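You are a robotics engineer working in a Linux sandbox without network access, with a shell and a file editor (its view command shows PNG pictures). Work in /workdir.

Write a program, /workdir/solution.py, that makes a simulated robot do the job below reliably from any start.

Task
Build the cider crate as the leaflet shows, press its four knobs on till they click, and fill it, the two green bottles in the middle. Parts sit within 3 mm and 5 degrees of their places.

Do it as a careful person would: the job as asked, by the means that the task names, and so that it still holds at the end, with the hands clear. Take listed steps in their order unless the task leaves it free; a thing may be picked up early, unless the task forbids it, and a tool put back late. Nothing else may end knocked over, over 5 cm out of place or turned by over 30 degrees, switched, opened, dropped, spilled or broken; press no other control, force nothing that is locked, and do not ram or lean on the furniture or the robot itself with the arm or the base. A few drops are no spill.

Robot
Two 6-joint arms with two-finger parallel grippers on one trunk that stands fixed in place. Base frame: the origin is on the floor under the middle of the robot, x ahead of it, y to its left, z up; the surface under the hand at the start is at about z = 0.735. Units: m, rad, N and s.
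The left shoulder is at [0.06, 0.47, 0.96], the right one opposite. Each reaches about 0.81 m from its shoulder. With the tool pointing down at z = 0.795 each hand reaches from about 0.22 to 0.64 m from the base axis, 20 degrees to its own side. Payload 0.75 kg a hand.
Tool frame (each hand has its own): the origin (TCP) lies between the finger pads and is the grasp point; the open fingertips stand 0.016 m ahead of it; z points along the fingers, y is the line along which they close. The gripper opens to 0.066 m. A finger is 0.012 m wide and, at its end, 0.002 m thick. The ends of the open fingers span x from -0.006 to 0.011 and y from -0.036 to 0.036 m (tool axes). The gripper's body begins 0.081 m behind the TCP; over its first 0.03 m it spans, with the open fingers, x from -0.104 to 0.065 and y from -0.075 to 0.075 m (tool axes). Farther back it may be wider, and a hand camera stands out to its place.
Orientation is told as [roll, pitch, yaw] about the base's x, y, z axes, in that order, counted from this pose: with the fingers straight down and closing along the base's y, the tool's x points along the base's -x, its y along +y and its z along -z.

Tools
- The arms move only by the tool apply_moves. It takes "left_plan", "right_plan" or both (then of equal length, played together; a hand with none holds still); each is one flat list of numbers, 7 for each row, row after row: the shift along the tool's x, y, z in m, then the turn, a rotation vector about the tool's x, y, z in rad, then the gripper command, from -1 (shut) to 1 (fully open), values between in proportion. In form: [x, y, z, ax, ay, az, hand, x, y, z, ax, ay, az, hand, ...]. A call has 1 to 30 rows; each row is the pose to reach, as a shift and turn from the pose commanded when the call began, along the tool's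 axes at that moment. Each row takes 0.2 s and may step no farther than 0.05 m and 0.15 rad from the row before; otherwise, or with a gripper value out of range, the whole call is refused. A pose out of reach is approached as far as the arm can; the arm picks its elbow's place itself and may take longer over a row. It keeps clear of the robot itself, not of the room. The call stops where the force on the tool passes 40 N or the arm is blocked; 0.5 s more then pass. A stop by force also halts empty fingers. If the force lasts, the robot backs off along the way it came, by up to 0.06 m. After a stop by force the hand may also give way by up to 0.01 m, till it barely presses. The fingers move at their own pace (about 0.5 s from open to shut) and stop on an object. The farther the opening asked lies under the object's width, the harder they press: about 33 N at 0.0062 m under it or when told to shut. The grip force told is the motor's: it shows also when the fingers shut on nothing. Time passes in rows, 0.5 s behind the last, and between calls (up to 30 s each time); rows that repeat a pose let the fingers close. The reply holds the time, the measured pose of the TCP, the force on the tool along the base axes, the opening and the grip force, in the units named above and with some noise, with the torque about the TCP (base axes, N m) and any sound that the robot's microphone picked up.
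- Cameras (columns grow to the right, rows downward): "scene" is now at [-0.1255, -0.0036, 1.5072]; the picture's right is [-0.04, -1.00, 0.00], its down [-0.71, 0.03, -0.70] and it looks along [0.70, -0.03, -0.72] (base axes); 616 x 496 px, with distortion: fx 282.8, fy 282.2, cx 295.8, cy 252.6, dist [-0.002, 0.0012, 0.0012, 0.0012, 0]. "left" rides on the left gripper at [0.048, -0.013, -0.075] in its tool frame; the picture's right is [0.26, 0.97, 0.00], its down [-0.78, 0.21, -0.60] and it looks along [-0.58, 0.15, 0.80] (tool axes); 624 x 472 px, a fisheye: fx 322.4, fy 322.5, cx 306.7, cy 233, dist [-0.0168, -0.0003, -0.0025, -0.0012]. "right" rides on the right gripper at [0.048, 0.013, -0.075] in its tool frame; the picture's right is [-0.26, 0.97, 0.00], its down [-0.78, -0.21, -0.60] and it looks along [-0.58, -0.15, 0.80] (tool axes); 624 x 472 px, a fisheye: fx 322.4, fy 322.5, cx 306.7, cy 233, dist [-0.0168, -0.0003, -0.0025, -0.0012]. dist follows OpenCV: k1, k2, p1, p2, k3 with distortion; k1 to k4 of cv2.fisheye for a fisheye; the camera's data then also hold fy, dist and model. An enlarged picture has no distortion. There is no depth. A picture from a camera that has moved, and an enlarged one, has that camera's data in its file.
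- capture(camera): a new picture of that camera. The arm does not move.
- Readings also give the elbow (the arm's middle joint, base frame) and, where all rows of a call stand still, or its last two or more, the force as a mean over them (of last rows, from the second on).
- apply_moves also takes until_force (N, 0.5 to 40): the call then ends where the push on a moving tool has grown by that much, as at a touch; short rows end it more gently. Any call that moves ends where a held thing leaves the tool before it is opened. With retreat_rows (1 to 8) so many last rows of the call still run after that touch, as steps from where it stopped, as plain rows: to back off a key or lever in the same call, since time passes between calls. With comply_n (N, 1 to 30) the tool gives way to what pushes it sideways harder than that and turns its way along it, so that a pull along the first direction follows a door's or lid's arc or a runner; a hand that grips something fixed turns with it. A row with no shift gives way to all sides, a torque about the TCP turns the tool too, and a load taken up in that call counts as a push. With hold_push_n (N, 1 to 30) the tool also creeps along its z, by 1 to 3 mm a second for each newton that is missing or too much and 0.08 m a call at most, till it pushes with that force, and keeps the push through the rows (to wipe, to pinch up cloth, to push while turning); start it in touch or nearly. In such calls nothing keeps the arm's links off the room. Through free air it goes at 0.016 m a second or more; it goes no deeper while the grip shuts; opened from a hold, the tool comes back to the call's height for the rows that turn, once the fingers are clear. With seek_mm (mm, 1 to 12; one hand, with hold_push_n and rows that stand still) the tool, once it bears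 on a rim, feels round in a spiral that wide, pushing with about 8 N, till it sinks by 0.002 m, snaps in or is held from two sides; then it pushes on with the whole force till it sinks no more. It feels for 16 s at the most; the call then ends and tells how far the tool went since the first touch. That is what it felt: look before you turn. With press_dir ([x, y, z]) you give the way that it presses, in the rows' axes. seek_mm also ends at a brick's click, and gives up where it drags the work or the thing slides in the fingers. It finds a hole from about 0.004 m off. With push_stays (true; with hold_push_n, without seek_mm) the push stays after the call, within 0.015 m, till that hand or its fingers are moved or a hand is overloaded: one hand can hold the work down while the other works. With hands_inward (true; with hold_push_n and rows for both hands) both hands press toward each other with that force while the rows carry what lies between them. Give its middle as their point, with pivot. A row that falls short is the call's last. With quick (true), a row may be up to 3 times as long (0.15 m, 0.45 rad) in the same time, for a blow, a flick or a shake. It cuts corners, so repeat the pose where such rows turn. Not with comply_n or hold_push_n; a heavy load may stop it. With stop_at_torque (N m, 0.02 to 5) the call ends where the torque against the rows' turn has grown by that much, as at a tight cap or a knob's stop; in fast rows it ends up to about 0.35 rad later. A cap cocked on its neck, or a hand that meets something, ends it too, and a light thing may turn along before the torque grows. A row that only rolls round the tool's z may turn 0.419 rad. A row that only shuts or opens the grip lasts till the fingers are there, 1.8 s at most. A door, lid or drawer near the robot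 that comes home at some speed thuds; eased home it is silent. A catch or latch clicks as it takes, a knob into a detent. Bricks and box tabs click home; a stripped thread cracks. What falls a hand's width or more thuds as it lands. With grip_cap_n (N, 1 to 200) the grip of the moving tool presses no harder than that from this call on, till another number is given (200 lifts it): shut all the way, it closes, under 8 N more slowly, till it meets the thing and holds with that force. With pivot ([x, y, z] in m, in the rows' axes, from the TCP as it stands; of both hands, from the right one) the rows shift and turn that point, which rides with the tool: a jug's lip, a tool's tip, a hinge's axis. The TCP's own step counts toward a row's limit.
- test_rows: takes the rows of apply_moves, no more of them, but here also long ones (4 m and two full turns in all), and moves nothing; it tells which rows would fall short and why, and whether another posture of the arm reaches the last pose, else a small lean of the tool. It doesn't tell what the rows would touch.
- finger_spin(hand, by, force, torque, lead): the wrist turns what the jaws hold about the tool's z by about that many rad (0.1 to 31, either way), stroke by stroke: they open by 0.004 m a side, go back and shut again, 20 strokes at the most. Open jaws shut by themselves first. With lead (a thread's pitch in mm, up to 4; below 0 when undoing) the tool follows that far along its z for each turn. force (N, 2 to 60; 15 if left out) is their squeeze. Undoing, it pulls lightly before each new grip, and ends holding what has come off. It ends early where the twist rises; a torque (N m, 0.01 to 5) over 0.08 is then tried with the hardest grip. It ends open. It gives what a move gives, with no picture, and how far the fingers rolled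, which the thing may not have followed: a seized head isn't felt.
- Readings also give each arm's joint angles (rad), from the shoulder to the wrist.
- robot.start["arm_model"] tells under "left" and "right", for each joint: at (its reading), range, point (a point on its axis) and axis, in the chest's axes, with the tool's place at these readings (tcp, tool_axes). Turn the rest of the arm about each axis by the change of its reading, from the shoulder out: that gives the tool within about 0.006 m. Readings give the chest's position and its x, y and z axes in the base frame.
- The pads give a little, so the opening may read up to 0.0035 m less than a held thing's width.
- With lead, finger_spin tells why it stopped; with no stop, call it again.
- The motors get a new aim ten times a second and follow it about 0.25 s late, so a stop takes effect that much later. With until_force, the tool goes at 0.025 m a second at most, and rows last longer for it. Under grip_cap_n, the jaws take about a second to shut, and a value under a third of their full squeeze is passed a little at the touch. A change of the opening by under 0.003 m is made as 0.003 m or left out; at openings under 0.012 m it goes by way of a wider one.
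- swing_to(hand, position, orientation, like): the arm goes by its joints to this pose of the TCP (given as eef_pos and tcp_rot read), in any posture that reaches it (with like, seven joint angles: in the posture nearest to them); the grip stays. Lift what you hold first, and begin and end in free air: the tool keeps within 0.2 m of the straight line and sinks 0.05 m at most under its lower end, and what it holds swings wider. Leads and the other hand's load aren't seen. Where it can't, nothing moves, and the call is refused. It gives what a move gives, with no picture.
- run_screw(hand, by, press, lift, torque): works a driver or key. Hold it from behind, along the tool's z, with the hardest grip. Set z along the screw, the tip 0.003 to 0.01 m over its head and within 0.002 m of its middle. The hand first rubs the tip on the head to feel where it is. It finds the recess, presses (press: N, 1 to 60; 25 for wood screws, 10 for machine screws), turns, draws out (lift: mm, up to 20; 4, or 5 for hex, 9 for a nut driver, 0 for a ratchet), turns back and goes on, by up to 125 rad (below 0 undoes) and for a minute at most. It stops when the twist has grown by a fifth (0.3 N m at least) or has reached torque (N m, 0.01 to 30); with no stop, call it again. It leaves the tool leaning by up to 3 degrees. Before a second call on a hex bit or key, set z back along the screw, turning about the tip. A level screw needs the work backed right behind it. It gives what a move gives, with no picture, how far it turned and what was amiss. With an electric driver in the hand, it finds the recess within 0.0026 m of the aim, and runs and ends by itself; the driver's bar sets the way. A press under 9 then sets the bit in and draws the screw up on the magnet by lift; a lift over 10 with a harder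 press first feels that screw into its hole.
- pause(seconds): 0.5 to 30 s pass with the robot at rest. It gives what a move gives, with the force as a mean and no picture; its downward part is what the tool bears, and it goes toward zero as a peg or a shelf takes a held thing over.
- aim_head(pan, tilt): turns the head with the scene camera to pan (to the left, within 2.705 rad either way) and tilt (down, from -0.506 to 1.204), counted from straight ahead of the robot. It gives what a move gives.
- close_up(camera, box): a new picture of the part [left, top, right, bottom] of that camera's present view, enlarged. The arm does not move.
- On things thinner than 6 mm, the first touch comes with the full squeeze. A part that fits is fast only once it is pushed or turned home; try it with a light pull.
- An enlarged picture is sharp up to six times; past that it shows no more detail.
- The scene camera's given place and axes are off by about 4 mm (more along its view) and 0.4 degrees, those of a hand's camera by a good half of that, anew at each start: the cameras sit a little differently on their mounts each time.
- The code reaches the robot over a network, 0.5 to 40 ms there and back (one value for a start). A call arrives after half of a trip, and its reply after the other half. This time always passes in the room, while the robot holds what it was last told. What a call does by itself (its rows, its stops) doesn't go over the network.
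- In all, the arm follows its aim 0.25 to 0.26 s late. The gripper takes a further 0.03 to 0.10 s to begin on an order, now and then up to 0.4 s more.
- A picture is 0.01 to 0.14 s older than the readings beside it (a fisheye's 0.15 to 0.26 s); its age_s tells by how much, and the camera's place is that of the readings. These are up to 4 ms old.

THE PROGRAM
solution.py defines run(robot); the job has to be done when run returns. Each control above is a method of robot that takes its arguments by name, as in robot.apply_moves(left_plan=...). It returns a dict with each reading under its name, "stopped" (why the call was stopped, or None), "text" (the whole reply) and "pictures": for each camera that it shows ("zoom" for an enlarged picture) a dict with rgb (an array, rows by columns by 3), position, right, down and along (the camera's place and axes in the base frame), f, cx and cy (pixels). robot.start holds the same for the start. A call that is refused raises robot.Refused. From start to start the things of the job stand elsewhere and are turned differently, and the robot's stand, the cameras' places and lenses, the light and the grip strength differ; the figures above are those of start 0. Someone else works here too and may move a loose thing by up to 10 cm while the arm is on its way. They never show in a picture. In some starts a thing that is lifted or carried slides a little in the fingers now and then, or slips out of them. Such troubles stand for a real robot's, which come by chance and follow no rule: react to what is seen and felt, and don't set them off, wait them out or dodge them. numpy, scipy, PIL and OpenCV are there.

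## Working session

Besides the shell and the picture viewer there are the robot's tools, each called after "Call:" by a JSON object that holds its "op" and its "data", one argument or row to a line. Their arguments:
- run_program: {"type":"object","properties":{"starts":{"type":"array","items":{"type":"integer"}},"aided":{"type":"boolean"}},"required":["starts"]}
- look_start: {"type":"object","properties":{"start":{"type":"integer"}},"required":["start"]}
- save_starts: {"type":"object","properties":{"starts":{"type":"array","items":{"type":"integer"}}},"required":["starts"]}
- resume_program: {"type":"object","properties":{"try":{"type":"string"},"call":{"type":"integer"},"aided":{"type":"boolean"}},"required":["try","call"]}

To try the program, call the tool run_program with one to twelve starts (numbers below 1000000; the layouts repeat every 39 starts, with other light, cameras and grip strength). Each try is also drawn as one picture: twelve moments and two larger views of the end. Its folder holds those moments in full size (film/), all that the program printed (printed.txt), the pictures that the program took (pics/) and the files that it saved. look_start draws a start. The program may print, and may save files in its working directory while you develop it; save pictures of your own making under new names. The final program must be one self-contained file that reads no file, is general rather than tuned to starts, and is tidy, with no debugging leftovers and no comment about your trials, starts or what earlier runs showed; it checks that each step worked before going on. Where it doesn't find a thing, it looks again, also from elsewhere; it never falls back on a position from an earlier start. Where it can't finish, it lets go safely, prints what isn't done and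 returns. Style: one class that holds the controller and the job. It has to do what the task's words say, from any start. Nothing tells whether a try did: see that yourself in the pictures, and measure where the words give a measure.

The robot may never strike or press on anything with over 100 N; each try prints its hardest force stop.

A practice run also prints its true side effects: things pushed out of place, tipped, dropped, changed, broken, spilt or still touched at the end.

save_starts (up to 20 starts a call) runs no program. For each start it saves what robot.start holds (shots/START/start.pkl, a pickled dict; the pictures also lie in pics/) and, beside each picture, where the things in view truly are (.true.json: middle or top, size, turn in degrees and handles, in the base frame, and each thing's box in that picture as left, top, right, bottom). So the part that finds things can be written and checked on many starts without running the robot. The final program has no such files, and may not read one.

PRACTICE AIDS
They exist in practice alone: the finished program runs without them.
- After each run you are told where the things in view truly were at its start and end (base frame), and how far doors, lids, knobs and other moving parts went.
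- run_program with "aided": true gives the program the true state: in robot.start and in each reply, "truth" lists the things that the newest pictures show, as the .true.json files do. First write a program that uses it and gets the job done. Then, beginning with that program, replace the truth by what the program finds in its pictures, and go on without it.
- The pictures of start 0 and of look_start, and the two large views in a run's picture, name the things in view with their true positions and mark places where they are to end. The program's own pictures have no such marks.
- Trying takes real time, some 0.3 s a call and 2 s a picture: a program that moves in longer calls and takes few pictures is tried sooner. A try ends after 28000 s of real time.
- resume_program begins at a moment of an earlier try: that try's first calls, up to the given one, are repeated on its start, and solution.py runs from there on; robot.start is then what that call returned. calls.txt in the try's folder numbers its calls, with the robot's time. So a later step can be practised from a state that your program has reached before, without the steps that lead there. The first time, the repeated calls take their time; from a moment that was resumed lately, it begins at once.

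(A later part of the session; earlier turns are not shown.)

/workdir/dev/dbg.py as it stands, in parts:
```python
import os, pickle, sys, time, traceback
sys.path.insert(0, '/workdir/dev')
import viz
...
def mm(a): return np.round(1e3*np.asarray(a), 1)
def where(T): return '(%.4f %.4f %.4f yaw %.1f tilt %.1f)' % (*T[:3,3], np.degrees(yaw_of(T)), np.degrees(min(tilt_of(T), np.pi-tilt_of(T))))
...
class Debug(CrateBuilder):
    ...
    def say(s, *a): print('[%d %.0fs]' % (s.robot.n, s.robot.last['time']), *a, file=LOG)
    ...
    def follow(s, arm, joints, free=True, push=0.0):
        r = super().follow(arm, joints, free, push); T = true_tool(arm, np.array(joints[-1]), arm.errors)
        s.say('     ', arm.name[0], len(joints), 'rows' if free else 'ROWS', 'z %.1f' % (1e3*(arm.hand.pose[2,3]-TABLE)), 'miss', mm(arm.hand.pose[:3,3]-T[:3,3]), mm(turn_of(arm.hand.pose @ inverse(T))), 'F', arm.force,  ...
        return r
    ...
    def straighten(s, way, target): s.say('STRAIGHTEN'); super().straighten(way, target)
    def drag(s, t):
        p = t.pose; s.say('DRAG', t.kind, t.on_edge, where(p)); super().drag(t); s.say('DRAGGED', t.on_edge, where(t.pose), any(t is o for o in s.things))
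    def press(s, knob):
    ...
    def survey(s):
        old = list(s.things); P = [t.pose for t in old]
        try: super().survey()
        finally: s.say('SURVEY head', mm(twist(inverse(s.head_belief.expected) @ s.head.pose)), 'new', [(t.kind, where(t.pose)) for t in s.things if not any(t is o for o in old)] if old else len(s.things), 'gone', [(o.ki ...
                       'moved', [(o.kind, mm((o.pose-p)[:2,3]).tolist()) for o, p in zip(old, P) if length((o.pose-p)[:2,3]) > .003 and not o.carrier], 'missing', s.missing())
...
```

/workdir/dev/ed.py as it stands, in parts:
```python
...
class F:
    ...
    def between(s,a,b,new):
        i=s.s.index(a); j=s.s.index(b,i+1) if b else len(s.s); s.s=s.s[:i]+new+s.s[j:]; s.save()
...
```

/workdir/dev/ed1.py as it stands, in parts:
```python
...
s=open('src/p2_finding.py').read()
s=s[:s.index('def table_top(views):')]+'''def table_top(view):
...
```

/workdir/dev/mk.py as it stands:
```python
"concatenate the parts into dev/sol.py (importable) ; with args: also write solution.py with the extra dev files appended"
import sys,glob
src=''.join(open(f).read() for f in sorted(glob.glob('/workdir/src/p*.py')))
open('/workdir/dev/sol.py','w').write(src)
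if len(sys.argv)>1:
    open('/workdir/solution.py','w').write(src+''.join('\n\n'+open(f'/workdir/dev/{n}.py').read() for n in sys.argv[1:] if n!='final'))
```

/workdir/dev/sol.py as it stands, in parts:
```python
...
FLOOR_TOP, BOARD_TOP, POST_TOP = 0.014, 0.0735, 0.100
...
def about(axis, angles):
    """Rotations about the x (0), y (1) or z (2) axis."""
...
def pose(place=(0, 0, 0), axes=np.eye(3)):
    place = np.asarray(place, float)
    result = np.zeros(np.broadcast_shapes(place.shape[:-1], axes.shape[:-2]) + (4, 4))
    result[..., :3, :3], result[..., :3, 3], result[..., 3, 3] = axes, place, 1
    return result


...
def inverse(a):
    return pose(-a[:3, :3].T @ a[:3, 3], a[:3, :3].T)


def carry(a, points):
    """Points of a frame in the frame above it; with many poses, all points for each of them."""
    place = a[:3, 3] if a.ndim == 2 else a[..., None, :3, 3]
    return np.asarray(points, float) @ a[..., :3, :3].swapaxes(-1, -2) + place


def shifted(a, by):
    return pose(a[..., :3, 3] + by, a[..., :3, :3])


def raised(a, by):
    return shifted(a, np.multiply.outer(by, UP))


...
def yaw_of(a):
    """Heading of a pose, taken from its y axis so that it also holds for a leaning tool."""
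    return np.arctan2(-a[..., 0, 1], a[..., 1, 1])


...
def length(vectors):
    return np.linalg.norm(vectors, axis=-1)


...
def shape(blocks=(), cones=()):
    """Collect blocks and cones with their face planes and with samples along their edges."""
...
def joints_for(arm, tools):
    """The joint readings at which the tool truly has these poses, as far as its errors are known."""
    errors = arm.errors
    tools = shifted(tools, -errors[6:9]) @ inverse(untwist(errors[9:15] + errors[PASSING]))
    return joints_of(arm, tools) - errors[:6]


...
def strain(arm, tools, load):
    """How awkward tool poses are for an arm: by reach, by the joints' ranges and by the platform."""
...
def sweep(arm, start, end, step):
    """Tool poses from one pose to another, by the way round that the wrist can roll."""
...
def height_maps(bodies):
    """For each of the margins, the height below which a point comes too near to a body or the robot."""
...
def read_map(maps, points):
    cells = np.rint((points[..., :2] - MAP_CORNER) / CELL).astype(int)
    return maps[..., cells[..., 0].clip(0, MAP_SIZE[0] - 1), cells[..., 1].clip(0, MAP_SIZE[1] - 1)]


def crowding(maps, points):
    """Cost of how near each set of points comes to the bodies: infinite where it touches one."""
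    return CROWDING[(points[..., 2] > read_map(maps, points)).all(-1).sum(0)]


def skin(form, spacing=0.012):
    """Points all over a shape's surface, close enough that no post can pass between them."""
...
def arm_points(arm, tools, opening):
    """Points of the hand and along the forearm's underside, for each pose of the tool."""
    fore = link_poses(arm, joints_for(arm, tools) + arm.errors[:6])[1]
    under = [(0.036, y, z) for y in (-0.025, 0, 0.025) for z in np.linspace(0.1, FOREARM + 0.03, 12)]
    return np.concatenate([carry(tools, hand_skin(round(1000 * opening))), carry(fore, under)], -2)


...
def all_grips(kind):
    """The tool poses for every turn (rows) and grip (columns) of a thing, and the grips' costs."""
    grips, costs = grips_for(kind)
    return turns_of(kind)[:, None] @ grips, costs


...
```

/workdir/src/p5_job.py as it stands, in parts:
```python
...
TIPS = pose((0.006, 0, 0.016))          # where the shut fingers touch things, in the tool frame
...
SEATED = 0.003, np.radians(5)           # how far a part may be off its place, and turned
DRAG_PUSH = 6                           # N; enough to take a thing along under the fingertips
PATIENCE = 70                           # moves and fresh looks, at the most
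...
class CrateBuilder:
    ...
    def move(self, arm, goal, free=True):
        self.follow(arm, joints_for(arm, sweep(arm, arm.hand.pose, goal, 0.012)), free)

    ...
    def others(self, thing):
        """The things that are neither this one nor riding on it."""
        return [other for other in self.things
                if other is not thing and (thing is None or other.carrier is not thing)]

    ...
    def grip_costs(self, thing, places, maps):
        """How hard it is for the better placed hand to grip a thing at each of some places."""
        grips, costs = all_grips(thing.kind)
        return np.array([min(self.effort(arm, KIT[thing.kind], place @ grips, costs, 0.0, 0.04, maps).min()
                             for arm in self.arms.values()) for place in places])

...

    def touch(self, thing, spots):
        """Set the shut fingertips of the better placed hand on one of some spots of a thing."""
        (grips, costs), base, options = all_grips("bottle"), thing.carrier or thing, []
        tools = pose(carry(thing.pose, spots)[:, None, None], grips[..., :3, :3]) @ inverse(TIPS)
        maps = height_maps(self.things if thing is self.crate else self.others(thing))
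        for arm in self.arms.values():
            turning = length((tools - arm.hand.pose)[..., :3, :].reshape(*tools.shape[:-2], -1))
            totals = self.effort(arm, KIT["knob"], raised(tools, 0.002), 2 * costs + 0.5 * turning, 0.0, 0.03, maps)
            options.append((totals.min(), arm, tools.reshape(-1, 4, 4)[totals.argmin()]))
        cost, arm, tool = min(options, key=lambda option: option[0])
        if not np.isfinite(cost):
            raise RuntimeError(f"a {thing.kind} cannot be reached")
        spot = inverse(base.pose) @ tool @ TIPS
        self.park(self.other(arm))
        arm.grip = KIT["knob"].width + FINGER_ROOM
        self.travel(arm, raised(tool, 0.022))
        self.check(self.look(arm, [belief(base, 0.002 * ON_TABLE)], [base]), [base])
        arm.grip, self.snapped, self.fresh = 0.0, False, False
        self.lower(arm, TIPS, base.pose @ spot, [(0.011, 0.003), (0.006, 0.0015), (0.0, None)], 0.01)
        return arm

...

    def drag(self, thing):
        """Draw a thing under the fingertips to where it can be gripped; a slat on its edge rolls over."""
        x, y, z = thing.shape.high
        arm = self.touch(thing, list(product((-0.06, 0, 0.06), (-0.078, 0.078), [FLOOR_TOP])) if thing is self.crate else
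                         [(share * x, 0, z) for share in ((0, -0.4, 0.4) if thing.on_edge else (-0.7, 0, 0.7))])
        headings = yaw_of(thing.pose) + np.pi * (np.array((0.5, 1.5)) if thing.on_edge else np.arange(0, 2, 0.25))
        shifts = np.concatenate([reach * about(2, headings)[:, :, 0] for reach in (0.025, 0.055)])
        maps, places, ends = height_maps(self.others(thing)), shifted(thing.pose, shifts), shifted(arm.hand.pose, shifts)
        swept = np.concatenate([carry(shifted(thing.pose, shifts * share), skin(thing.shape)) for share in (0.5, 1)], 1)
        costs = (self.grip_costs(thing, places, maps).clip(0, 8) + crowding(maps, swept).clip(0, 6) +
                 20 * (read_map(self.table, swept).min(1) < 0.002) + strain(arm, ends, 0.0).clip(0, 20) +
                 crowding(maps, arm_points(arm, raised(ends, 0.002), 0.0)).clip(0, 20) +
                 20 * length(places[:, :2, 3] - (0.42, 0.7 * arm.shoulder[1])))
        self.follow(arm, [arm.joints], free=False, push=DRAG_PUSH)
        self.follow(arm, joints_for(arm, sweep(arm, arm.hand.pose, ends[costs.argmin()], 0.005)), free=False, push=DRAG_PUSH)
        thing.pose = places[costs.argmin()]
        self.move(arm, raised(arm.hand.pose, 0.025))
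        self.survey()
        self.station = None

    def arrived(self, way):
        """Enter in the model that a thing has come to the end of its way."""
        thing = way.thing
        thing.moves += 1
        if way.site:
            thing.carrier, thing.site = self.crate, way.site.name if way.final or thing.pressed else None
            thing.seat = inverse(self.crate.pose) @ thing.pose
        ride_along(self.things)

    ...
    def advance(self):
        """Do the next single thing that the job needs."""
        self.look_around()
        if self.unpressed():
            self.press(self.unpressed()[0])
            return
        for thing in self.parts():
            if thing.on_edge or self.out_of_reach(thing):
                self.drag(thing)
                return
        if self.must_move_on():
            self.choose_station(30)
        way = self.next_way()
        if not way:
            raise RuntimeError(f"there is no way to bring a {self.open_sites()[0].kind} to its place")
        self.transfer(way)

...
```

```bash
cd /workdir; export OMP_NUM_THREADS=1; python - <<'E'
import sys; sys.path.insert(0,'/workdir/dev'); from ed import *
f=F('src/p5_job.py')
f.rep('''    def touch(self, thing, spots):
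        """Set the shut fingertips of the better placed hand on one of some spots of a thing."""
        (grips, costs), base, options = all_grips("bottle"), thing.carrier or thing, []
        tools = pose(carry(thing.pose, spots)[:, None, None], grips[..., :3, :3]) @ inverse(TIPS)
''','''    def touch(self, thing, spots, manner="bottle"):
        """Set the shut fingertips of the better placed hand on one of some spots of a thing.

        The hand is turned and leans as it may for gripping things of the kind named by manner.
        """
        (grips, costs), base, options = all_grips(manner), thing.carrier or thing, []
        tools = thing.pose @ pose(np.array(spots)[:, None, None], grips[..., :3, :3]) @ inverse(TIPS)
''')
f.between('    def drag(self, thing):','    def arrived(','''    def rub(self, arm, thing, shift):
        """Move the fingertips along while they bear on a thing, and see what has become of it."""
        self.follow(arm, [arm.joints], free=False, push=RUB_PUSH)
        path = sweep(arm, arm.hand.pose, shifted(arm.hand.pose, shift), 0.005)
        self.follow(arm, joints_for(arm, path), free=False, push=RUB_PUSH)
        thing.pose, self.station = shifted(thing.pose, 0.8 * shift), None
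        self.move(arm, raised(arm.hand.pose, 0.025))
        self.survey()

    def roll_over(self, slat):
        """Lay a slat that stands on its edge flat, by the brink of its top."""
        x, y, z = slat.shape.high
        arm = self.touch(slat, list(product((-0.3 * x, 0, 0.3 * x), (0.003 - y, y - 0.003), [z])), slat.kind)
        side = np.sign((inverse(slat.pose) @ arm.hand.pose @ TIPS)[1, 3])
        self.rub(arm, slat, 0.025 * side * slat.pose[:3, 1])

    def drag(self, thing):
        """Draw the crate or a slat over the table, toward where it can be gripped."""
        x, _, z = thing.shape.high
        arm = self.touch(thing, list(product((-0.06, 0, 0.06), (-0.078, 0.078), [FLOOR_TOP]) if thing is self.crate
                                     else product((-0.7 * x, 0, 0.7 * x), [0], [z])))
        headings = about(2, yaw_of(thing.pose) + np.arange(8) * np.pi / 4)[:, :, 0]
        shifts = np.concatenate([0.025 * headings, 0.055 * headings])
        places, ends = shifted(thing.pose, shifts), shifted(arm.hand.pose, shifts)
        maps, points = height_maps(self.others(thing)), carry(thing.pose, skin(thing.shape))
        swept = np.concatenate([points + share * shifts[:, None] for share in (0.5, 1)], 1)
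        costs = (self.grip_costs(thing, places, maps).clip(0, 8) + crowding(maps, swept).clip(0, 6) +
                 20 * (read_map(self.table, swept).min(1) < 0.002) + strain(arm, ends, 0.0).clip(0, 20) +
                 crowding(maps, arm_points(arm, raised(ends, 0.002), 0.0)).clip(0, 20) +
                 20 * length(places[:, :2, 3] - (0.42, 0.7 * arm.shoulder[1])))
        self.rub(arm, thing, shifts[costs.argmin()])

''')
f.rep('DRAG_PUSH = 6 ','RUB_PUSH = 6  ')
f.rep('''                self.drag(thing)
''','''                (self.roll_over if thing.on_edge else self.drag)(thing)
''')
f=F('dev/dbg.py')
f.rep('''    def drag(s, t):
        p = t.pose; s.say('DRAG', t.kind, t.on_edge, where(p)); super().drag(t);''','''    def rub(s, arm, t, shift):
        p = t.pose; s.say('DRAG', t.kind, t.on_edge, where(p), mm(shift)); super().rub(arm, t, shift);''')
f.rep("if not any(t is o for o in old)] if old","if t.kind != 'rack' and not any(t is o for o in old)] if old")
f.rep("for o, p in zip(old, P) if not any(t is o for t in s.things)]","for o, p in zip(old, P) if o.kind != 'rack' and not any(t is o for t in s.things)]")
E
python dev/mk.py dbg x10
```

```text
(no output)
```

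Call:
{"op": "resume_program", "data": {
  "try": "028_start76",
  "call": 417,
  "aided": true
}}

```text
start 76: the program ran to its end; ended at 852 s after 51 calls; force stops 0; side effects: none; picture: runs/035_start76/film.png
truly, at the start (base frame, m): crate floor middle [0.596, -0.061, 0.785], turned 86.0 degrees; short slat middle [0.51, 0.157, 0.744], turned 3.0 degrees; long slat middle [0.337, 0.286, 0.744], turned -95.0 degrees; short slat middle [0.574, 0.215, 0.744], turned 0.0 degrees; long slat middle [0.392, 0.395, 0.744], turned -89.0 degrees; short slat middle [0.687, 0.265, 0.744], turned -4.0 degrees; long slat middle [0.355, -0.033, 0.744], turned -69.0 degrees; short slat middle [0.564, 0.398, 0.744], turned -130.0 degrees; long slat middle [0.452, -0.024, 0.744], turned -91.0 degrees; cross divider middle [0.39, -0.23, 0.773], turned 0.0 degrees; cross divider middle [0.39, -0.28, 0.773], turned 0.0 degrees; stubby cider bottle middle [0.55, -0.269, 0.82], turned -90.0 degrees; stubby apple juice bottle middle [0.539, -0.35, 0.82], turned 80.0 degrees; stubby cider bottle middle [0.434, -0.362, 0.82], turned 99.0 degrees; stubby cider bottle middle [0.742, -0.358, 0.82], turned -94.0 degrees; stubby apple juice bottle middle [0.647, -0.266, 0.82], turned -69.0 degrees
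truly, at the end (base frame, m): 
real 75 s, in calls 70 s; open sites 16
```

```bash
cd /workdir; dev/lg 035_start76 0 999 'rows|look| lower|  long|crate \[|short \[' 190
```

```text
[420 779s] SURVEY head [0.5 -1.9 -8.7 -1.7 -4.5 5.2] new [] gone [] moved [] missing []
[424 787s] long [-0.6 0.2 -0.] [-0. -0. 0.] sd [0.3 0.1 0.] 270/272 0.99
[429 793s] DRAG long True (0.4397 -0.5297 -111.4) [-23.3 9.1 -0.]
[430 794s] r 1 ROWS z 39.5 miss [0.2 -0.1 -0.] [-4.9 4.2 0.8] F [-5.7 1. 11.1] open 0.0 push 6
[431 796s] r 6 ROWS z 38.9 miss [1.4 0.3 -0.6] [-1.8 6.6 4.9] F [9.7 -3.4 -6.6] open 0.0 push 6
[437 804s] SURVEY head [0.5 -1.9 -8.7 -1.7 -4.5 5.2] new [] gone [] moved [('long', [22.3, -8.2])] missing []
[437 804s] DRAGGED True (0.4434 -0.5305 -111.2) True
[441 810s] long [-0.6 -0.1 -0.] [-0. 0. -1.] sd [0.3 0.1 0.] 262/268 0.97
[444 814s] DRAG long True (0.4428 -0.5306 -111.3) [-23.3 9.1 -0.]
[445 815s] r 1 ROWS z 40.0 miss [0. -0.1 0.] [-1.9 0.8 0.9] F [4.5 0.4 11.4] open 0.0 push 6
[446 817s] r 5 ROWS z 33.7 miss [-6.7 -1.9 -6.3] [1.5 15.8 -2.6] F [8.5 -2.4 -6.] open 0.0 push 6
[452 825s] SURVEY head [0.5 -1.9 -8.7 -1.7 -4.5 5.2] new [] gone [] moved [('long', [8.7, -5.4])] missing []
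[452 825s] DRAGGED False (0.4329 -0.5288 -109.7) True
[460 839s] DRAG short False (0.5830 -0.1625 -61.0) [-48.1 -26.7 0.]
[461 840s] r 1 ROWS z 36.7 miss [-1.8 -0.6 -3.3] [-1.5 7.3 -1.9] F [12.8 6.5 5.8] open 0.0 push 6
[462 843s] r 12 ROWS z 36.9 miss [-2.8 1.5 0.2] [6.2 2.8 -1.4] F [12.7 6.7 1.4] open 0.0 push 6
[468 852s] SURVEY head [0.5 -1.9 -8.7 -1.7 -4.5 5.2] new [] gone [] moved [] missing []
[468 852s] DRAGGED False (0.5425 -0.1840 -72.0) True
```

```bash
cd /workdir; sed -i 's/(0.003 - y, y - 0.003)/(0.004 - y, y - 0.004)/; s/^RUB_PUSH = 6 /RUB_PUSH = 8 /' src/p5_job.py; python dev/mk.py dbg x3
```

```text
(no output)
```

Call:
{"op": "run_program", "data": {
  "starts": [112,115,80,82,88,96,100,101,105,111,86,109],
  "aided": true
}}

```text
start 112: the program ran to its end; ended at 1469 s after 978 calls; force stops 0; side effects: none; picture: runs/036_start112/film.png
truly, at the start (base frame, m): crate floor middle [0.614, 0.122, 0.785], turned -1.0 degrees; short slat middle [0.636, 0.247, 0.744], turned 0.0 degrees; long slat middle [0.4, 0.373, 0.744], turned -91.0 degrees; short slat middle [0.628, 0.314, 0.744], turned -1.0 degrees; long slat middle [0.45, 0.38, 0.744], turned -95.0 degrees; short slat middle [0.639, 0.466, 0.744], turned 58.0 degrees; long slat middle [0.385, 0.09, 0.744], turned -95.0 degrees; short slat middle [0.536, 0.432, 0.744], turned -102.0 degrees; long slat middle [0.445, 0.054, 0.744], turned -92.0 degrees; cross divider middle [0.44, -0.13, 0.773], turned 0.0 degrees; cross divider middle [0.44, -0.18, 0.773], turned 0.0 degrees; stubby cider bottle middle [0.568, -0.149, 0.82], turned -106.0 degrees; stubby apple juice bottle middle [0.574, -0.255, 0.82], turned -90.0 degrees; stubby cider bottle middle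 [0.59, -0.374, 0.82], turned -87.0 degrees; stubby cider bottle middle [0.661, -0.103, 0.82], turned -110.0 degrees; stubby apple juice bottle middle [0.755, -0.252, 0.82], turned -125.0 degrees
truly, at the end (base frame, m): crate floor middle [0.42, 0.11, 0.785], turned -90.0 degrees; short slat middle [0.42, 0.0, 0.794], turned 0.0 degrees; long slat middle [0.496, 0.11, 0.812], turned -90.0 degrees; short slat middle [0.419, 0.22, 0.794], turned 0.0 degrees; long slat middle [0.344, 0.11, 0.812], turned -90.0 degrees; short slat middle [0.421, 0.0, 0.758], turned 0.0 degrees; long slat middle [0.496, 0.11, 0.776], turned -90.0 degrees; short slat middle [0.42, 0.22, 0.758], turned -180.0 degrees; long slat middle [0.344, 0.11, 0.776], turned -90.0 degrees; cross divider middle [0.42, 0.144, 0.779], turned 0.0 degrees; cross divider middle [0.42, 0.077, 0.779], turned -1.0 degrees; stubby cider bottle middle [0.386, 0.177, 0.834], turned -90.0 degrees; stubby apple juice bottle middle [0.454, 0.11, 0.834], turned -91.0 degrees; stubby cider bottle middle [0.454, 0.178, 0.834], turned -132.0 degrees; stubby cider bottle middle [0.386, 0.043, 0.834], turned -63.0 degrees; stubby apple juice bottle middle [0.385, 0.109, 0.834], turned -60.0 degrees
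Looking anew: a long is not where it was
Looking anew: the right arm has no way to [0.4 0.  1. ]
The crate is built, its knobs have clicked and it is filled.
real 2121 s, in calls 1796 s; open sites 0

start 115: the program ran to its end; ended at 1342 s after 872 calls; force stops 0; side effects: none; picture: runs/036_start115/film.png
truly, at the start (base frame, m): crate floor middle [0.596, -0.061, 0.785], turned 86.0 degrees; short slat middle [0.51, 0.157, 0.744], turned 3.0 degrees; long slat middle [0.337, 0.286, 0.744], turned -95.0 degrees; short slat middle [0.574, 0.215, 0.744], turned 0.0 degrees; long slat middle [0.392, 0.395, 0.744], turned -89.0 degrees; short slat middle [0.687, 0.265, 0.744], turned -4.0 degrees; long slat middle [0.355, -0.033, 0.744], turned -69.0 degrees; short slat middle [0.564, 0.398, 0.744], turned -130.0 degrees; long slat middle [0.452, -0.024, 0.744], turned -91.0 degrees; cross divider middle [0.39, -0.23, 0.773], turned 0.0 degrees; cross divider middle [0.39, -0.28, 0.773], turned 0.0 degrees; stubby cider bottle middle [0.55, -0.269, 0.82], turned -90.0 degrees; stubby apple juice bottle middle [0.539, -0.35, 0.82], turned 80.0 degrees; stubby cider bottle middle [0.434, -0.362, 0.82], turned 99.0 degrees; stubby cider bottle middle [0.742, -0.358, 0.82], turned -94.0 degrees; stubby apple juice bottle middle [0.647, -0.266, 0.82], turned -69.0 degrees
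truly, at the end (base frame, m): crate floor middle [0.422, -0.006, 0.785], turned 75.0 degrees; short slat middle [0.451, 0.1, 0.758], turned -15.0 degrees; long slat middle [0.348, 0.014, 0.812], turned 75.0 degrees; short slat middle [0.451, 0.1, 0.794], turned -15.0 degrees; long slat middle [0.496, -0.026, 0.812], turned 75.0 degrees; short slat middle [0.394, -0.113, 0.794], turned -15.0 degrees; long slat middle [0.496, -0.026, 0.776], turned -105.0 degrees; short slat middle [0.393, -0.112, 0.758], turned -15.0 degrees; long slat middle [0.349, 0.013, 0.776], turned -105.0 degrees; cross divider middle [0.414, -0.039, 0.779], turned 167.0 degrees; cross divider middle [0.431, 0.026, 0.779], turned 165.0 degrees; stubby cider bottle middle [0.474, 0.051, 0.834], turned 9.0 degrees; stubby apple juice bottle middle [0.456, -0.015, 0.834], turned 80.0 degrees; stubby cider bottle middle [0.437, -0.081, 0.834], turned 146.0 degrees; stubby cider bottle middle [0.373, -0.064, 0.834], turned -110.0 degrees; stubby apple juice bottle middle [0.39, 0.001, 0.834], turned -69.0 degrees
Looking anew: there is no way to bring a short to its place
Looking anew: the left arm was stopped: stopped in row 7 (left hand): the held thing left the tool; the commanded pose is now the measured one
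Looking anew: the left arm has no way to [0.5 0.  1. ]
The crate is built, its knobs have clicked and it is filled.
real 1864 s, in calls 1576 s; open sites 0

start 80: the program ran to its end; ended at 1232 s after 830 calls; force stops 0; side effects: none; picture: runs/036_start80/film.png
truly, at the start (base frame, m): crate floor middle [0.491, -0.045, 0.785], turned -91.0 degrees; short slat middle [0.541, 0.12, 0.744], turned 2.0 degrees; long slat middle [0.288, 0.284, 0.744], turned -94.0 degrees; short slat middle [0.523, 0.198, 0.744], turned 4.0 degrees; long slat middle [0.366, 0.268, 0.744], turned -94.0 degrees; short slat middle [0.592, 0.27, 0.744], turned -5.0 degrees; long slat middle [0.304, -0.005, 0.744], turned -90.0 degrees; short slat middle [0.528, 0.358, 0.744], turned -25.0 degrees; long slat middle [0.348, -0.017, 0.744], turned -89.0 degrees; cross divider middle [0.34, -0.23, 0.773], turned 0.0 degrees; cross divider middle [0.34, -0.28, 0.773], turned 0.0 degrees; stubby cider bottle middle [0.497, -0.232, 0.82], turned -83.0 degrees; stubby apple juice bottle middle [0.484, -0.319, 0.82], turned 44.0 degrees; stubby cider bottle middle [0.374, -0.448, 0.82], turned -59.0 degrees; stubby cider bottle middle [0.597, -0.252, 0.82], turned 174.0 degrees; stubby apple juice bottle middle [0.57, -0.345, 0.82], turned -90.0 degrees
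truly, at the end (base frame, m): crate floor middle [0.361, -0.068, 0.785], turned -179.0 degrees; short slat middle [0.251, -0.068, 0.794], turned -89.0 degrees; long slat middle [0.361, 0.008, 0.812], turned -179.0 degrees; short slat middle [0.471, -0.067, 0.794], turned -89.0 degrees; long slat middle [0.36, 0.008, 0.776], turned -180.0 degrees; short slat middle [0.251, -0.068, 0.758], turned 90.0 degrees; long slat middle [0.362, -0.144, 0.776], turned -180.0 degrees; short slat middle [0.471, -0.067, 0.758], turned -89.0 degrees; long slat middle [0.362, -0.144, 0.812], turned -180.0 degrees; cross divider middle [0.327, -0.068, 0.779], turned -90.0 degrees; cross divider middle [0.394, -0.068, 0.779], turned -90.0 degrees; stubby cider bottle middle [0.43, -0.033, 0.834], turned -37.0 degrees; stubby apple juice bottle middle [0.361, -0.035, 0.834], turned 105.0 degrees; stubby cider bottle middle [0.431, -0.1, 0.834], turned -28.0 degrees; stubby cider bottle middle [0.294, -0.034, 0.834], turned 170.0 degrees; stubby apple juice bottle middle [0.362, -0.101, 0.834], turned -89.0 degrees
Looking anew: the left arm was stopped: stopped in row 4 (left hand): the held thing left the tool; the commanded pose is now the measured one
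Looking anew: the left arm was stopped: stopped in row 5 (left hand): the held thing left the tool; the commanded pose is now the measured one
Looking anew: a knob does not click
The crate is built, its knobs have clicked and it is filled.
real 1657 s, in calls 1450 s; open sites 0

start 82: the program ran to its end; ended at 1471 s after 978 calls; force stops 0; side effects: none; picture: runs/036_start82/film.png
truly, at the start (base frame, m): crate floor middle [0.514, 0.167, 0.785], turned -179.0 degrees; short slat middle [0.481, 0.034, 0.744], turned -178.0 degrees; long slat middle [0.275, 0.38, 0.744], turned -90.0 degrees; short slat middle [0.532, 0.344, 0.744], turned -1.0 degrees; long slat middle [0.325, 0.415, 0.744], turned -93.0 degrees; short slat middle [0.626, 0.508, 0.744], turned -81.0 degrees; long slat middle [0.281, 0.065, 0.744], turned -92.0 degrees; short slat middle [0.493, 0.577, 0.744], turned -40.0 degrees; long slat middle [0.34, 0.148, 0.744], turned -88.0 degrees; cross divider middle [0.34, -0.08, 0.773], turned 0.0 degrees; cross divider middle [0.34, -0.13, 0.773], turned 0.0 degrees; stubby cider bottle middle [0.478, -0.098, 0.82], turned -94.0 degrees; stubby apple juice bottle middle [0.488, -0.194, 0.82], turned -90.0 degrees; stubby cider bottle middle [0.421, -0.295, 0.82], turned -105.0 degrees; stubby cider bottle middle [0.608, -0.058, 0.82], turned -65.0 degrees; stubby apple juice bottle middle [0.678, -0.179, 0.82], turned 27.0 degrees
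truly, at the end (base frame, m): crate floor middle [0.368, 0.095, 0.785], turned 178.0 degrees; short slat middle [0.258, 0.1, 0.794], turned 87.0 degrees; long slat middle [0.371, 0.172, 0.812], turned 178.0 degrees; short slat middle [0.478, 0.091, 0.758], turned 88.0 degrees; long slat middle [0.365, 0.019, 0.776], turned 178.0 degrees; short slat middle [0.478, 0.091, 0.794], turned -92.0 degrees; long slat middle [0.365, 0.019, 0.812], turned 178.0 degrees; short slat middle [0.258, 0.099, 0.758], turned -93.0 degrees; long slat middle [0.371, 0.171, 0.776], turned -2.0 degrees; cross divider middle [0.403, 0.094, 0.779], turned 89.0 degrees; cross divider middle [0.335, 0.096, 0.779], turned 87.0 degrees; stubby cider bottle middle [0.3, 0.133, 0.834], turned -37.0 degrees; stubby apple juice bottle middle [0.372, 0.129, 0.834], turned -31.0 degrees; stubby cider bottle middle [0.436, 0.06, 0.834], turned -33.0 degrees; stubby cider bottle middle [0.3, 0.063, 0.834], turned -68.0 degrees; stubby apple juice bottle middle [0.369, 0.063, 0.834], turned 39.0 degrees
Looking anew: a long is not where it was
Looking anew: a knob does not click
Looking anew: a knob does not click
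The crate is built, its knobs have clicked and it is filled.
real 2283 s, in calls 2004 s; open sites 0

start 88: the program ran to its end; ended at 1439 s after 977 calls; force stops 0; side effects: none; picture: runs/036_start88/film.png
truly, at the start (base frame, m): crate floor middle [0.547, 0.016, 0.785], turned -90.0 degrees; short slat middle [0.524, 0.22, 0.744], turned -11.0 degrees; long slat middle [0.278, 0.292, 0.744], turned -92.0 degrees; short slat middle [0.416, 0.051, 0.744], turned -86.0 degrees; long slat middle [0.342, 0.314, 0.744], turned -97.0 degrees; short slat middle [0.535, 0.295, 0.744], turned -6.0 degrees; long slat middle [0.294, 0.021, 0.744], turned -88.0 degrees; short slat middle [0.441, 0.484, 0.744], turned 167.0 degrees; long slat middle [0.353, 0.022, 0.744], turned -96.0 degrees; cross divider middle [0.34, -0.18, 0.773], turned 0.0 degrees; cross divider middle [0.34, -0.23, 0.773], turned 0.0 degrees; stubby cider bottle middle [0.468, -0.189, 0.82], turned 178.0 degrees; stubby apple juice bottle middle [0.493, -0.293, 0.82], turned -96.0 degrees; stubby cider bottle middle [0.452, -0.382, 0.82], turned -5.0 degrees; stubby cider bottle middle [0.577, -0.212, 0.82], turned -76.0 degrees; stubby apple juice bottle middle [0.729, -0.288, 0.82], turned -153.0 degrees
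truly, at the end (base frame, m): crate floor middle [0.327, 0.019, 0.785], turned -91.0 degrees; short slat middle [0.329, 0.129, 0.794], turned -1.0 degrees; long slat middle [0.403, 0.018, 0.812], turned -91.0 degrees; short slat middle [0.325, -0.091, 0.758], turned -1.0 degrees; long slat middle [0.251, 0.021, 0.812], turned -91.0 degrees; short slat middle [0.33, 0.129, 0.758], turned -1.0 degrees; long slat middle [0.251, 0.02, 0.776], turned -91.0 degrees; short slat middle [0.325, -0.091, 0.794], turned 179.0 degrees; long slat middle [0.403, 0.017, 0.776], turned -91.0 degrees; cross divider middle [0.327, -0.015, 0.779], turned -2.0 degrees; cross divider middle [0.328, 0.053, 0.779], turned 177.0 degrees; stubby cider bottle middle [0.296, 0.087, 0.834], turned -127.0 degrees; stubby apple juice bottle middle [0.361, 0.018, 0.834], turned -37.0 degrees; stubby cider bottle middle [0.361, -0.05, 0.834], turned 84.0 degrees; stubby cider bottle middle [0.292, -0.05, 0.834], turned 13.0 degrees; stubby apple juice bottle middle [0.295, 0.02, 0.834], turned -91.0 degrees
Looking anew: a long is not where it was
Looking anew: the right arm was stopped: stopped in row 5 (right hand): the held thing left the tool; the commanded pose is now the measured one
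Looking anew: the left arm was stopped: stopped in row 4 (left hand): the held thing left the tool; the commanded pose is now the measured one
Looking anew: a bottle does not go down
The crate is built, its knobs have clicked and it is filled.
real 2076 s, in calls 1829 s; open sites 0

start 96: the program ran to its end; ended at 1306 s after 859 calls; force stops 0; side effects: none; picture: runs/036_start96/film.png
truly, at the start (base frame, m): crate floor middle [0.487, -0.068, 0.785], turned -93.0 degrees; short slat middle [0.539, 0.174, 0.744], turned 158.0 degrees; long slat middle [0.279, 0.266, 0.744], turned 81.0 degrees; short slat middle [0.529, 0.098, 0.744], turned 179.0 degrees; long slat middle [0.385, 0.268, 0.744], turned -88.0 degrees; short slat middle [0.532, 0.4, 0.744], turned -145.0 degrees; long slat middle [0.272, -0.006, 0.744], turned -84.0 degrees; short slat middle [0.554, 0.276, 0.744], turned -13.0 degrees; long slat middle [0.35, -0.034, 0.744], turned -84.0 degrees; cross divider middle [0.34, -0.23, 0.773], turned 0.0 degrees; cross divider middle [0.34, -0.28, 0.773], turned 0.0 degrees; stubby cider bottle middle [0.518, -0.262, 0.82], turned -121.0 degrees; stubby apple juice bottle middle [0.469, -0.352, 0.82], turned -100.0 degrees; stubby cider bottle middle [0.444, -0.473, 0.82], turned -51.0 degrees; stubby cider bottle middle [0.776, -0.36, 0.82], turned 34.0 degrees; stubby apple juice bottle middle [0.557, -0.358, 0.82], turned -95.0 degrees
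truly, at the end (base frame, m): crate floor middle [0.425, -0.676, 0.785], turned 180.0 degrees; short slat middle [0.535, -0.676, 0.758], turned 90.0 degrees; long slat middle [0.425, -0.751, 0.812], turned 0.0 degrees; short slat middle [0.315, -0.677, 0.758], turned 90.0 degrees; long slat middle [0.425, -0.601, 0.812], turned -180.0 degrees; short slat middle [0.315, -0.676, 0.794], turned -90.0 degrees; long slat middle [0.425, -0.6, 0.776], turned 180.0 degrees; short slat middle [0.535, -0.676, 0.794], turned 90.0 degrees; long slat middle [0.425, -0.752, 0.776], turned -180.0 degrees; cross divider middle [0.391, -0.676, 0.779], turned -90.0 degrees; cross divider middle [0.459, -0.676, 0.779], turned -90.0 degrees; stubby cider bottle middle [0.494, -0.711, 0.834], turned 118.0 degrees; stubby apple juice bottle middle [0.426, -0.712, 0.834], turned -101.0 degrees; stubby cider bottle middle [0.493, -0.643, 0.834], turned -51.0 degrees; stubby cider bottle middle [0.357, -0.642, 0.834], turned -58.0 degrees; stubby apple juice bottle middle [0.423, -0.644, 0.834], turned -95.0 degrees
Looking anew: a long is not where it was
Looking anew: a knob does not click
The crate is built, its knobs have clicked and it is filled.
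real 1722 s, in calls 1496 s; open sites 0

start 100: the program ran to its end; ended at 1389 s after 860 calls; force stops 0; side effects: none; picture: runs/036_start100/film.png
truly, at the start (base frame, m): crate floor middle [0.574, 0.175, 0.785], turned -97.0 degrees; short slat middle [0.562, 0.342, 0.744], turned -2.0 degrees; long slat middle [0.33, 0.438, 0.744], turned 98.0 degrees; short slat middle [0.557, 0.404, 0.744], turned 0.0 degrees; long slat middle [0.418, 0.423, 0.744], turned -84.0 degrees; short slat middle [0.602, 0.451, 0.744], turned 174.0 degrees; long slat middle [0.325, 0.16, 0.744], turned -83.0 degrees; short slat middle [0.589, 0.618, 0.744], turned 70.0 degrees; long slat middle [0.408, 0.151, 0.744], turned -86.0 degrees; cross divider middle [0.39, -0.03, 0.773], turned 0.0 degrees; cross divider middle [0.39, -0.08, 0.773], turned 0.0 degrees; stubby cider bottle middle [0.521, -0.03, 0.82], turned -146.0 degrees; stubby apple juice bottle middle [0.464, -0.15, 0.82], turned -166.0 degrees; stubby cider bottle middle [0.485, -0.255, 0.82], turned 169.0 degrees; stubby cider bottle middle [0.631, -0.052, 0.82], turned -29.0 degrees; stubby apple juice bottle middle [0.663, -0.137, 0.82], turned -98.0 degrees
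truly, at the end (base frame, m): crate floor middle [0.419, 0.691, 0.785], turned 75.0 degrees; short slat middle [0.448, 0.797, 0.758], turned -15.0 degrees; long slat middle [0.493, 0.67, 0.812], turned -105.0 degrees; short slat middle [0.447, 0.796, 0.794], turned -15.0 degrees; long slat middle [0.346, 0.711, 0.812], turned 75.0 degrees; short slat middle [0.39, 0.584, 0.794], turned 165.0 degrees; long slat middle [0.346, 0.71, 0.776], turned 75.0 degrees; short slat middle [0.39, 0.584, 0.758], turned -15.0 degrees; long slat middle [0.492, 0.67, 0.776], turned 75.0 degrees; cross divider middle [0.428, 0.724, 0.779], turned -15.0 degrees; cross divider middle [0.41, 0.658, 0.779], turned -15.0 degrees; stubby cider bottle middle [0.432, 0.615, 0.834], turned -42.0 degrees; stubby apple juice bottle middle [0.453, 0.684, 0.834], turned 90.0 degrees; stubby cider bottle middle [0.47, 0.747, 0.834], turned 77.0 degrees; stubby cider bottle middle [0.367, 0.632, 0.834], turned -92.0 degrees; stubby apple juice bottle middle [0.386, 0.699, 0.834], turned 170.0 degrees
Looking anew: the left arm was stopped: stopped in row 6 (left hand): the held thing left the tool; the commanded pose is now the measured one
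The crate is built, its knobs have clicked and it is filled.
real 1805 s, in calls 1583 s; open sites 0

start 101: the program ran to its end; ended at 1266 s after 830 calls; force stops 0; side effects: none; picture: runs/036_start101/film.png
truly, at the start (base frame, m): crate floor middle [0.507, 0.105, 0.785], turned -86.0 degrees; short slat middle [0.475, 0.282, 0.744], turned 11.0 degrees; long slat middle [0.302, 0.422, 0.744], turned -86.0 degrees; short slat middle [0.503, 0.356, 0.744], turned 8.0 degrees; long slat middle [0.352, 0.376, 0.744], turned -90.0 degrees; short slat middle [0.551, 0.423, 0.744], turned 2.0 degrees; long slat middle [0.297, 0.114, 0.744], turned -95.0 degrees; short slat middle [0.497, 0.567, 0.744], turned 135.0 degrees; long slat middle [0.365, 0.114, 0.744], turned -86.0 degrees; cross divider middle [0.34, -0.08, 0.773], turned 0.0 degrees; cross divider middle [0.34, -0.13, 0.773], turned 0.0 degrees; stubby cider bottle middle [0.562, -0.081, 0.82], turned -78.0 degrees; stubby apple juice bottle middle [0.467, -0.108, 0.82], turned 1.0 degrees; stubby cider bottle middle [0.442, -0.237, 0.82], turned 152.0 degrees; stubby cider bottle middle [0.685, -0.174, 0.82], turned -122.0 degrees; stubby apple juice bottle middle [0.579, -0.177, 0.82], turned 1.0 degrees
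truly, at the end (base frame, m): crate floor middle [0.361, 0.093, 0.785], turned 0.0 degrees; short slat middle [0.251, 0.094, 0.794], turned -90.0 degrees; long slat middle [0.361, 0.017, 0.812], turned 180.0 degrees; short slat middle [0.251, 0.093, 0.758], turned -91.0 degrees; long slat middle [0.362, 0.169, 0.812], turned -1.0 degrees; short slat middle [0.471, 0.092, 0.758], turned 89.0 degrees; long slat middle [0.361, 0.017, 0.776], turned 0.0 degrees; short slat middle [0.471, 0.092, 0.794], turned 90.0 degrees; long slat middle [0.361, 0.17, 0.776], turned 180.0 degrees; cross divider middle [0.395, 0.093, 0.779], turned 89.0 degrees; cross divider middle [0.327, 0.094, 0.779], turned 89.0 degrees; stubby cider bottle middle [0.429, 0.057, 0.834], turned -48.0 degrees; stubby apple juice bottle middle [0.359, 0.127, 0.834], turned 60.0 degrees; stubby cider bottle middle [0.428, 0.127, 0.834], turned -133.0 degrees; stubby cider bottle middle [0.291, 0.06, 0.834], turned -122.0 degrees; stubby apple juice bottle middle [0.361, 0.058, 0.834], turned 45.0 degrees
Looking anew: a long is not where it was
The crate is built, its knobs have clicked and it is filled.
real 1846 s, in calls 1513 s; open sites 0

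start 105: the program ran to its end; ended at 1237 s after 798 calls; force stops 0; side effects: none; picture: runs/036_start105/film.png
truly, at the start (base frame, m): crate floor middle [0.536, -0.029, 0.785], turned -89.0 degrees; short slat middle [0.546, 0.154, 0.744], turned 7.0 degrees; long slat middle [0.319, 0.237, 0.744], turned -85.0 degrees; short slat middle [0.594, 0.203, 0.744], turned 1.0 degrees; long slat middle [0.389, 0.269, 0.744], turned -88.0 degrees; short slat middle [0.517, 0.291, 0.744], turned -7.0 degrees; long slat middle [0.334, -0.06, 0.744], turned -87.0 degrees; short slat middle [0.613, 0.378, 0.744], turned -21.0 degrees; long slat middle [0.388, -0.064, 0.744], turned -91.0 degrees; cross divider middle [0.39, -0.23, 0.773], turned 0.0 degrees; cross divider middle [0.39, -0.28, 0.773], turned 0.0 degrees; stubby cider bottle middle [0.571, -0.237, 0.82], turned -101.0 degrees; stubby apple juice bottle middle [0.541, -0.338, 0.82], turned -80.0 degrees; stubby cider bottle middle [0.437, -0.405, 0.82], turned 12.0 degrees; stubby cider bottle middle [0.698, -0.365, 0.82], turned 90.0 degrees; stubby apple juice bottle middle [0.657, -0.257, 0.82], turned -80.0 degrees
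truly, at the end (base frame, m): crate floor middle [0.435, -0.622, 0.785], turned -150.0 degrees; short slat middle [0.531, -0.568, 0.758], turned -60.0 degrees; long slat middle [0.397, -0.557, 0.812], turned -150.0 degrees; short slat middle [0.34, -0.677, 0.758], turned -60.0 degrees; long slat middle [0.473, -0.688, 0.812], turned -150.0 degrees; short slat middle [0.53, -0.568, 0.794], turned 120.0 degrees; long slat middle [0.397, -0.556, 0.776], turned -150.0 degrees; short slat middle [0.34, -0.677, 0.794], turned 120.0 degrees; long slat middle [0.473, -0.688, 0.776], turned -150.0 degrees; cross divider middle [0.465, -0.605, 0.779], turned -60.0 degrees; cross divider middle [0.406, -0.64, 0.779], turned -60.0 degrees; stubby cider bottle middle [0.394, -0.685, 0.834], turned -162.0 degrees; stubby apple juice bottle middle [0.452, -0.652, 0.834], turned 160.0 degrees; stubby cider bottle middle [0.511, -0.619, 0.834], turned -93.0 degrees; stubby cider bottle middle [0.358, -0.626, 0.834], turned 91.0 degrees; stubby apple juice bottle middle [0.42, -0.594, 0.834], turned -157.0 degrees
The crate is built, its knobs have clicked and it is filled.
real 1585 s, in calls 1354 s; open sites 0

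start 111: the program ran to its end; ended at 1344 s after 790 calls; force stops 0; side effects: none; picture: runs/036_start111/film.png
truly, at the start (base frame, m): crate floor middle [0.548, 0.145, 0.785], turned -91.0 degrees; short slat middle [0.551, 0.324, 0.744], turned 4.0 degrees; long slat middle [0.263, 0.38, 0.744], turned -89.0 degrees; short slat middle [0.647, 0.543, 0.744], turned -70.0 degrees; long slat middle [0.371, 0.432, 0.744], turned -83.0 degrees; short slat middle [0.503, 0.384, 0.744], turned -6.0 degrees; long slat middle [0.283, 0.089, 0.744], turned -82.0 degrees; short slat middle [0.506, 0.509, 0.744], turned -72.0 degrees; long slat middle [0.355, 0.109, 0.744], turned 94.0 degrees; cross divider middle [0.34, -0.08, 0.773], turned 0.0 degrees; cross divider middle [0.34, -0.13, 0.773], turned 0.0 degrees; stubby cider bottle middle [0.542, -0.048, 0.82], turned -101.0 degrees; stubby apple juice bottle middle [0.455, -0.207, 0.82], turned -5.0 degrees; stubby cider bottle middle [0.45, -0.311, 0.82], turned 48.0 degrees; stubby cider bottle middle [0.714, -0.219, 0.82], turned 158.0 degrees; stubby apple juice bottle middle [0.597, -0.203, 0.82], turned -106.0 degrees
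truly, at the end (base frame, m): crate floor middle [0.365, 0.093, 0.785], turned -2.0 degrees; short slat middle [0.255, 0.096, 0.794], turned -92.0 degrees; long slat middle [0.367, 0.169, 0.812], turned -2.0 degrees; short slat middle [0.475, 0.091, 0.794], turned -92.0 degrees; long slat middle [0.363, 0.017, 0.776], turned -2.0 degrees; short slat middle [0.256, 0.096, 0.758], turned -92.0 degrees; long slat middle [0.363, 0.017, 0.812], turned 178.0 degrees; short slat middle [0.475, 0.09, 0.758], turned 88.0 degrees; long slat middle [0.367, 0.169, 0.776], turned 179.0 degrees; cross divider middle [0.4, 0.092, 0.779], turned 88.0 degrees; cross divider middle [0.332, 0.094, 0.779], turned 89.0 degrees; stubby cider bottle middle [0.542, -0.048, 0.82], turned -101.0 degrees; stubby apple juice bottle middle [0.455, -0.207, 0.82], turned -5.0 degrees; stubby cider bottle middle [0.295, 0.064, 0.834], turned 29.0 degrees; stubby cider bottle middle [0.714, -0.219, 0.82], turned 158.0 degrees; stubby apple juice bottle middle [0.597, -0.203, 0.82], turned -106.0 degrees
Looking anew: the left arm was stopped: stopped in row 6 (left hand): the held thing left the tool; the commanded pose is now the measured one
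Looking anew: a bottle is not where it was
Looking anew: a bottle is not to be found
Looking anew: a bottle is not to be found
Looking anew: a bottle is not to be found
Looking anew: a bottle is not to be found
Stopped: a bottle is not to be found. Knobs not pressed home: 0. Not in place: 6 x bottle
real 1627 s, in calls 1375 s; open sites 6

start 86: the program ran to its end; ended at 1412 s after 977 calls; force stops 0; side effects: none; picture: runs/036_start86/film.png
truly, at the start (base frame, m): crate floor middle [0.45, 0.094, 0.785], turned -96.0 degrees; short slat middle [0.514, 0.304, 0.744], turned 178.0 degrees; long slat middle [0.288, 0.423, 0.744], turned -86.0 degrees; short slat middle [0.514, 0.359, 0.744], turned 2.0 degrees; long slat middle [0.354, 0.431, 0.744], turned -96.0 degrees; short slat middle [0.521, 0.442, 0.744], turned -14.0 degrees; long slat middle [0.305, 0.131, 0.744], turned -86.0 degrees; short slat middle [0.617, 0.557, 0.744], turned 32.0 degrees; long slat middle [0.25, 0.073, 0.744], turned -87.0 degrees; cross divider middle [0.34, -0.08, 0.773], turned 0.0 degrees; cross divider middle [0.34, -0.13, 0.773], turned 0.0 degrees; stubby cider bottle middle [0.539, -0.093, 0.82], turned -100.0 degrees; stubby apple juice bottle middle [0.48, -0.202, 0.82], turned -97.0 degrees; stubby cider bottle middle [0.481, -0.339, 0.82], turned -135.0 degrees; stubby cider bottle middle [0.65, -0.185, 0.82], turned -10.0 degrees; stubby apple juice bottle middle [0.57, -0.195, 0.82], turned -90.0 degrees
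truly, at the end (base frame, m): crate floor middle [0.373, 0.091, 0.785], turned 1.0 degrees; short slat middle [0.483, 0.093, 0.758], turned -89.0 degrees; long slat middle [0.375, 0.014, 0.812], turned -179.0 degrees; short slat middle [0.262, 0.088, 0.794], turned -89.0 degrees; long slat middle [0.374, 0.014, 0.776], turned 1.0 degrees; short slat middle [0.262, 0.088, 0.758], turned -89.0 degrees; long slat middle [0.371, 0.167, 0.776], turned 2.0 degrees; short slat middle [0.482, 0.093, 0.794], turned -89.0 degrees; long slat middle [0.371, 0.167, 0.812], turned -179.0 degrees; cross divider middle [0.339, 0.091, 0.779], turned 91.0 degrees; cross divider middle [0.407, 0.091, 0.779], turned 91.0 degrees; stubby cider bottle middle [0.304, 0.124, 0.834], turned -39.0 degrees; stubby apple juice bottle middle [0.371, 0.125, 0.834], turned 130.0 degrees; stubby cider bottle middle [0.44, 0.126, 0.834], turned 122.0 degrees; stubby cider bottle middle [0.305, 0.056, 0.834], turned -24.0 degrees; stubby apple juice bottle middle [0.373, 0.057, 0.834], turned -29.0 degrees
Looking anew: a crate is not where it was
Looking anew: a knob does not click
Looking anew: a bottle does not go down
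The crate is built, its knobs have clicked and it is filled.
real 2193 s, in calls 1962 s; open sites 0

start 109: the program ran to its end; ended at 1191 s after 827 calls; force stops 0; side effects: none; picture: runs/036_start109/film.png
truly, at the start (base frame, m): crate floor middle [0.514, -0.031, 0.785], turned -102.0 degrees; short slat middle [0.566, 0.142, 0.744], turned 1.0 degrees; long slat middle [0.25, 0.271, 0.744], turned 89.0 degrees; short slat middle [0.498, 0.197, 0.744], turned 0.0 degrees; long slat middle [0.339, 0.294, 0.744], turned 109.0 degrees; short slat middle [0.509, 0.258, 0.744], turned -13.0 degrees; long slat middle [0.294, -0.05, 0.744], turned -82.0 degrees; short slat middle [0.547, 0.364, 0.744], turned -162.0 degrees; long slat middle [0.362, 0.016, 0.744], turned -91.0 degrees; cross divider middle [0.34, -0.23, 0.773], turned 0.0 degrees; cross divider middle [0.34, -0.28, 0.773], turned 0.0 degrees; stubby cider bottle middle [0.491, -0.269, 0.82], turned -93.0 degrees; stubby apple juice bottle middle [0.474, -0.348, 0.82], turned -83.0 degrees; stubby cider bottle middle [0.404, -0.447, 0.82], turned -113.0 degrees; stubby cider bottle middle [0.663, -0.348, 0.82], turned -138.0 degrees; stubby apple juice bottle middle [0.57, -0.302, 0.82], turned -88.0 degrees
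truly, at the end (base frame, m): crate floor middle [0.338, -0.031, 0.785], turned -92.0 degrees; short slat middle [0.334, -0.142, 0.758], turned -2.0 degrees; long slat middle [0.263, -0.028, 0.812], turned 87.0 degrees; short slat middle [0.333, -0.142, 0.794], turned 178.0 degrees; long slat middle [0.415, -0.034, 0.812], turned -92.0 degrees; short slat middle [0.343, 0.078, 0.794], turned -2.0 degrees; long slat middle [0.415, -0.034, 0.776], turned 88.0 degrees; short slat middle [0.343, 0.078, 0.758], turned 178.0 degrees; long slat middle [0.262, -0.028, 0.776], turned -92.0 degrees; cross divider middle [0.337, -0.066, 0.779], turned -3.0 degrees; cross divider middle [0.339, 0.003, 0.779], turned 0.0 degrees; stubby cider bottle middle [0.376, 0.034, 0.834], turned -35.0 degrees; stubby apple juice bottle middle [0.373, -0.033, 0.834], turned 5.0 degrees; stubby cider bottle middle [0.371, -0.1, 0.834], turned -25.0 degrees; stubby cider bottle middle [0.302, -0.097, 0.834], turned -80.0 degrees; stubby apple juice bottle middle [0.306, -0.03, 0.834], turned 0.0 degrees
The crate is built, its knobs have clicked and it is filled.
real 1582 s, in calls 1412 s; open sites 0
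```

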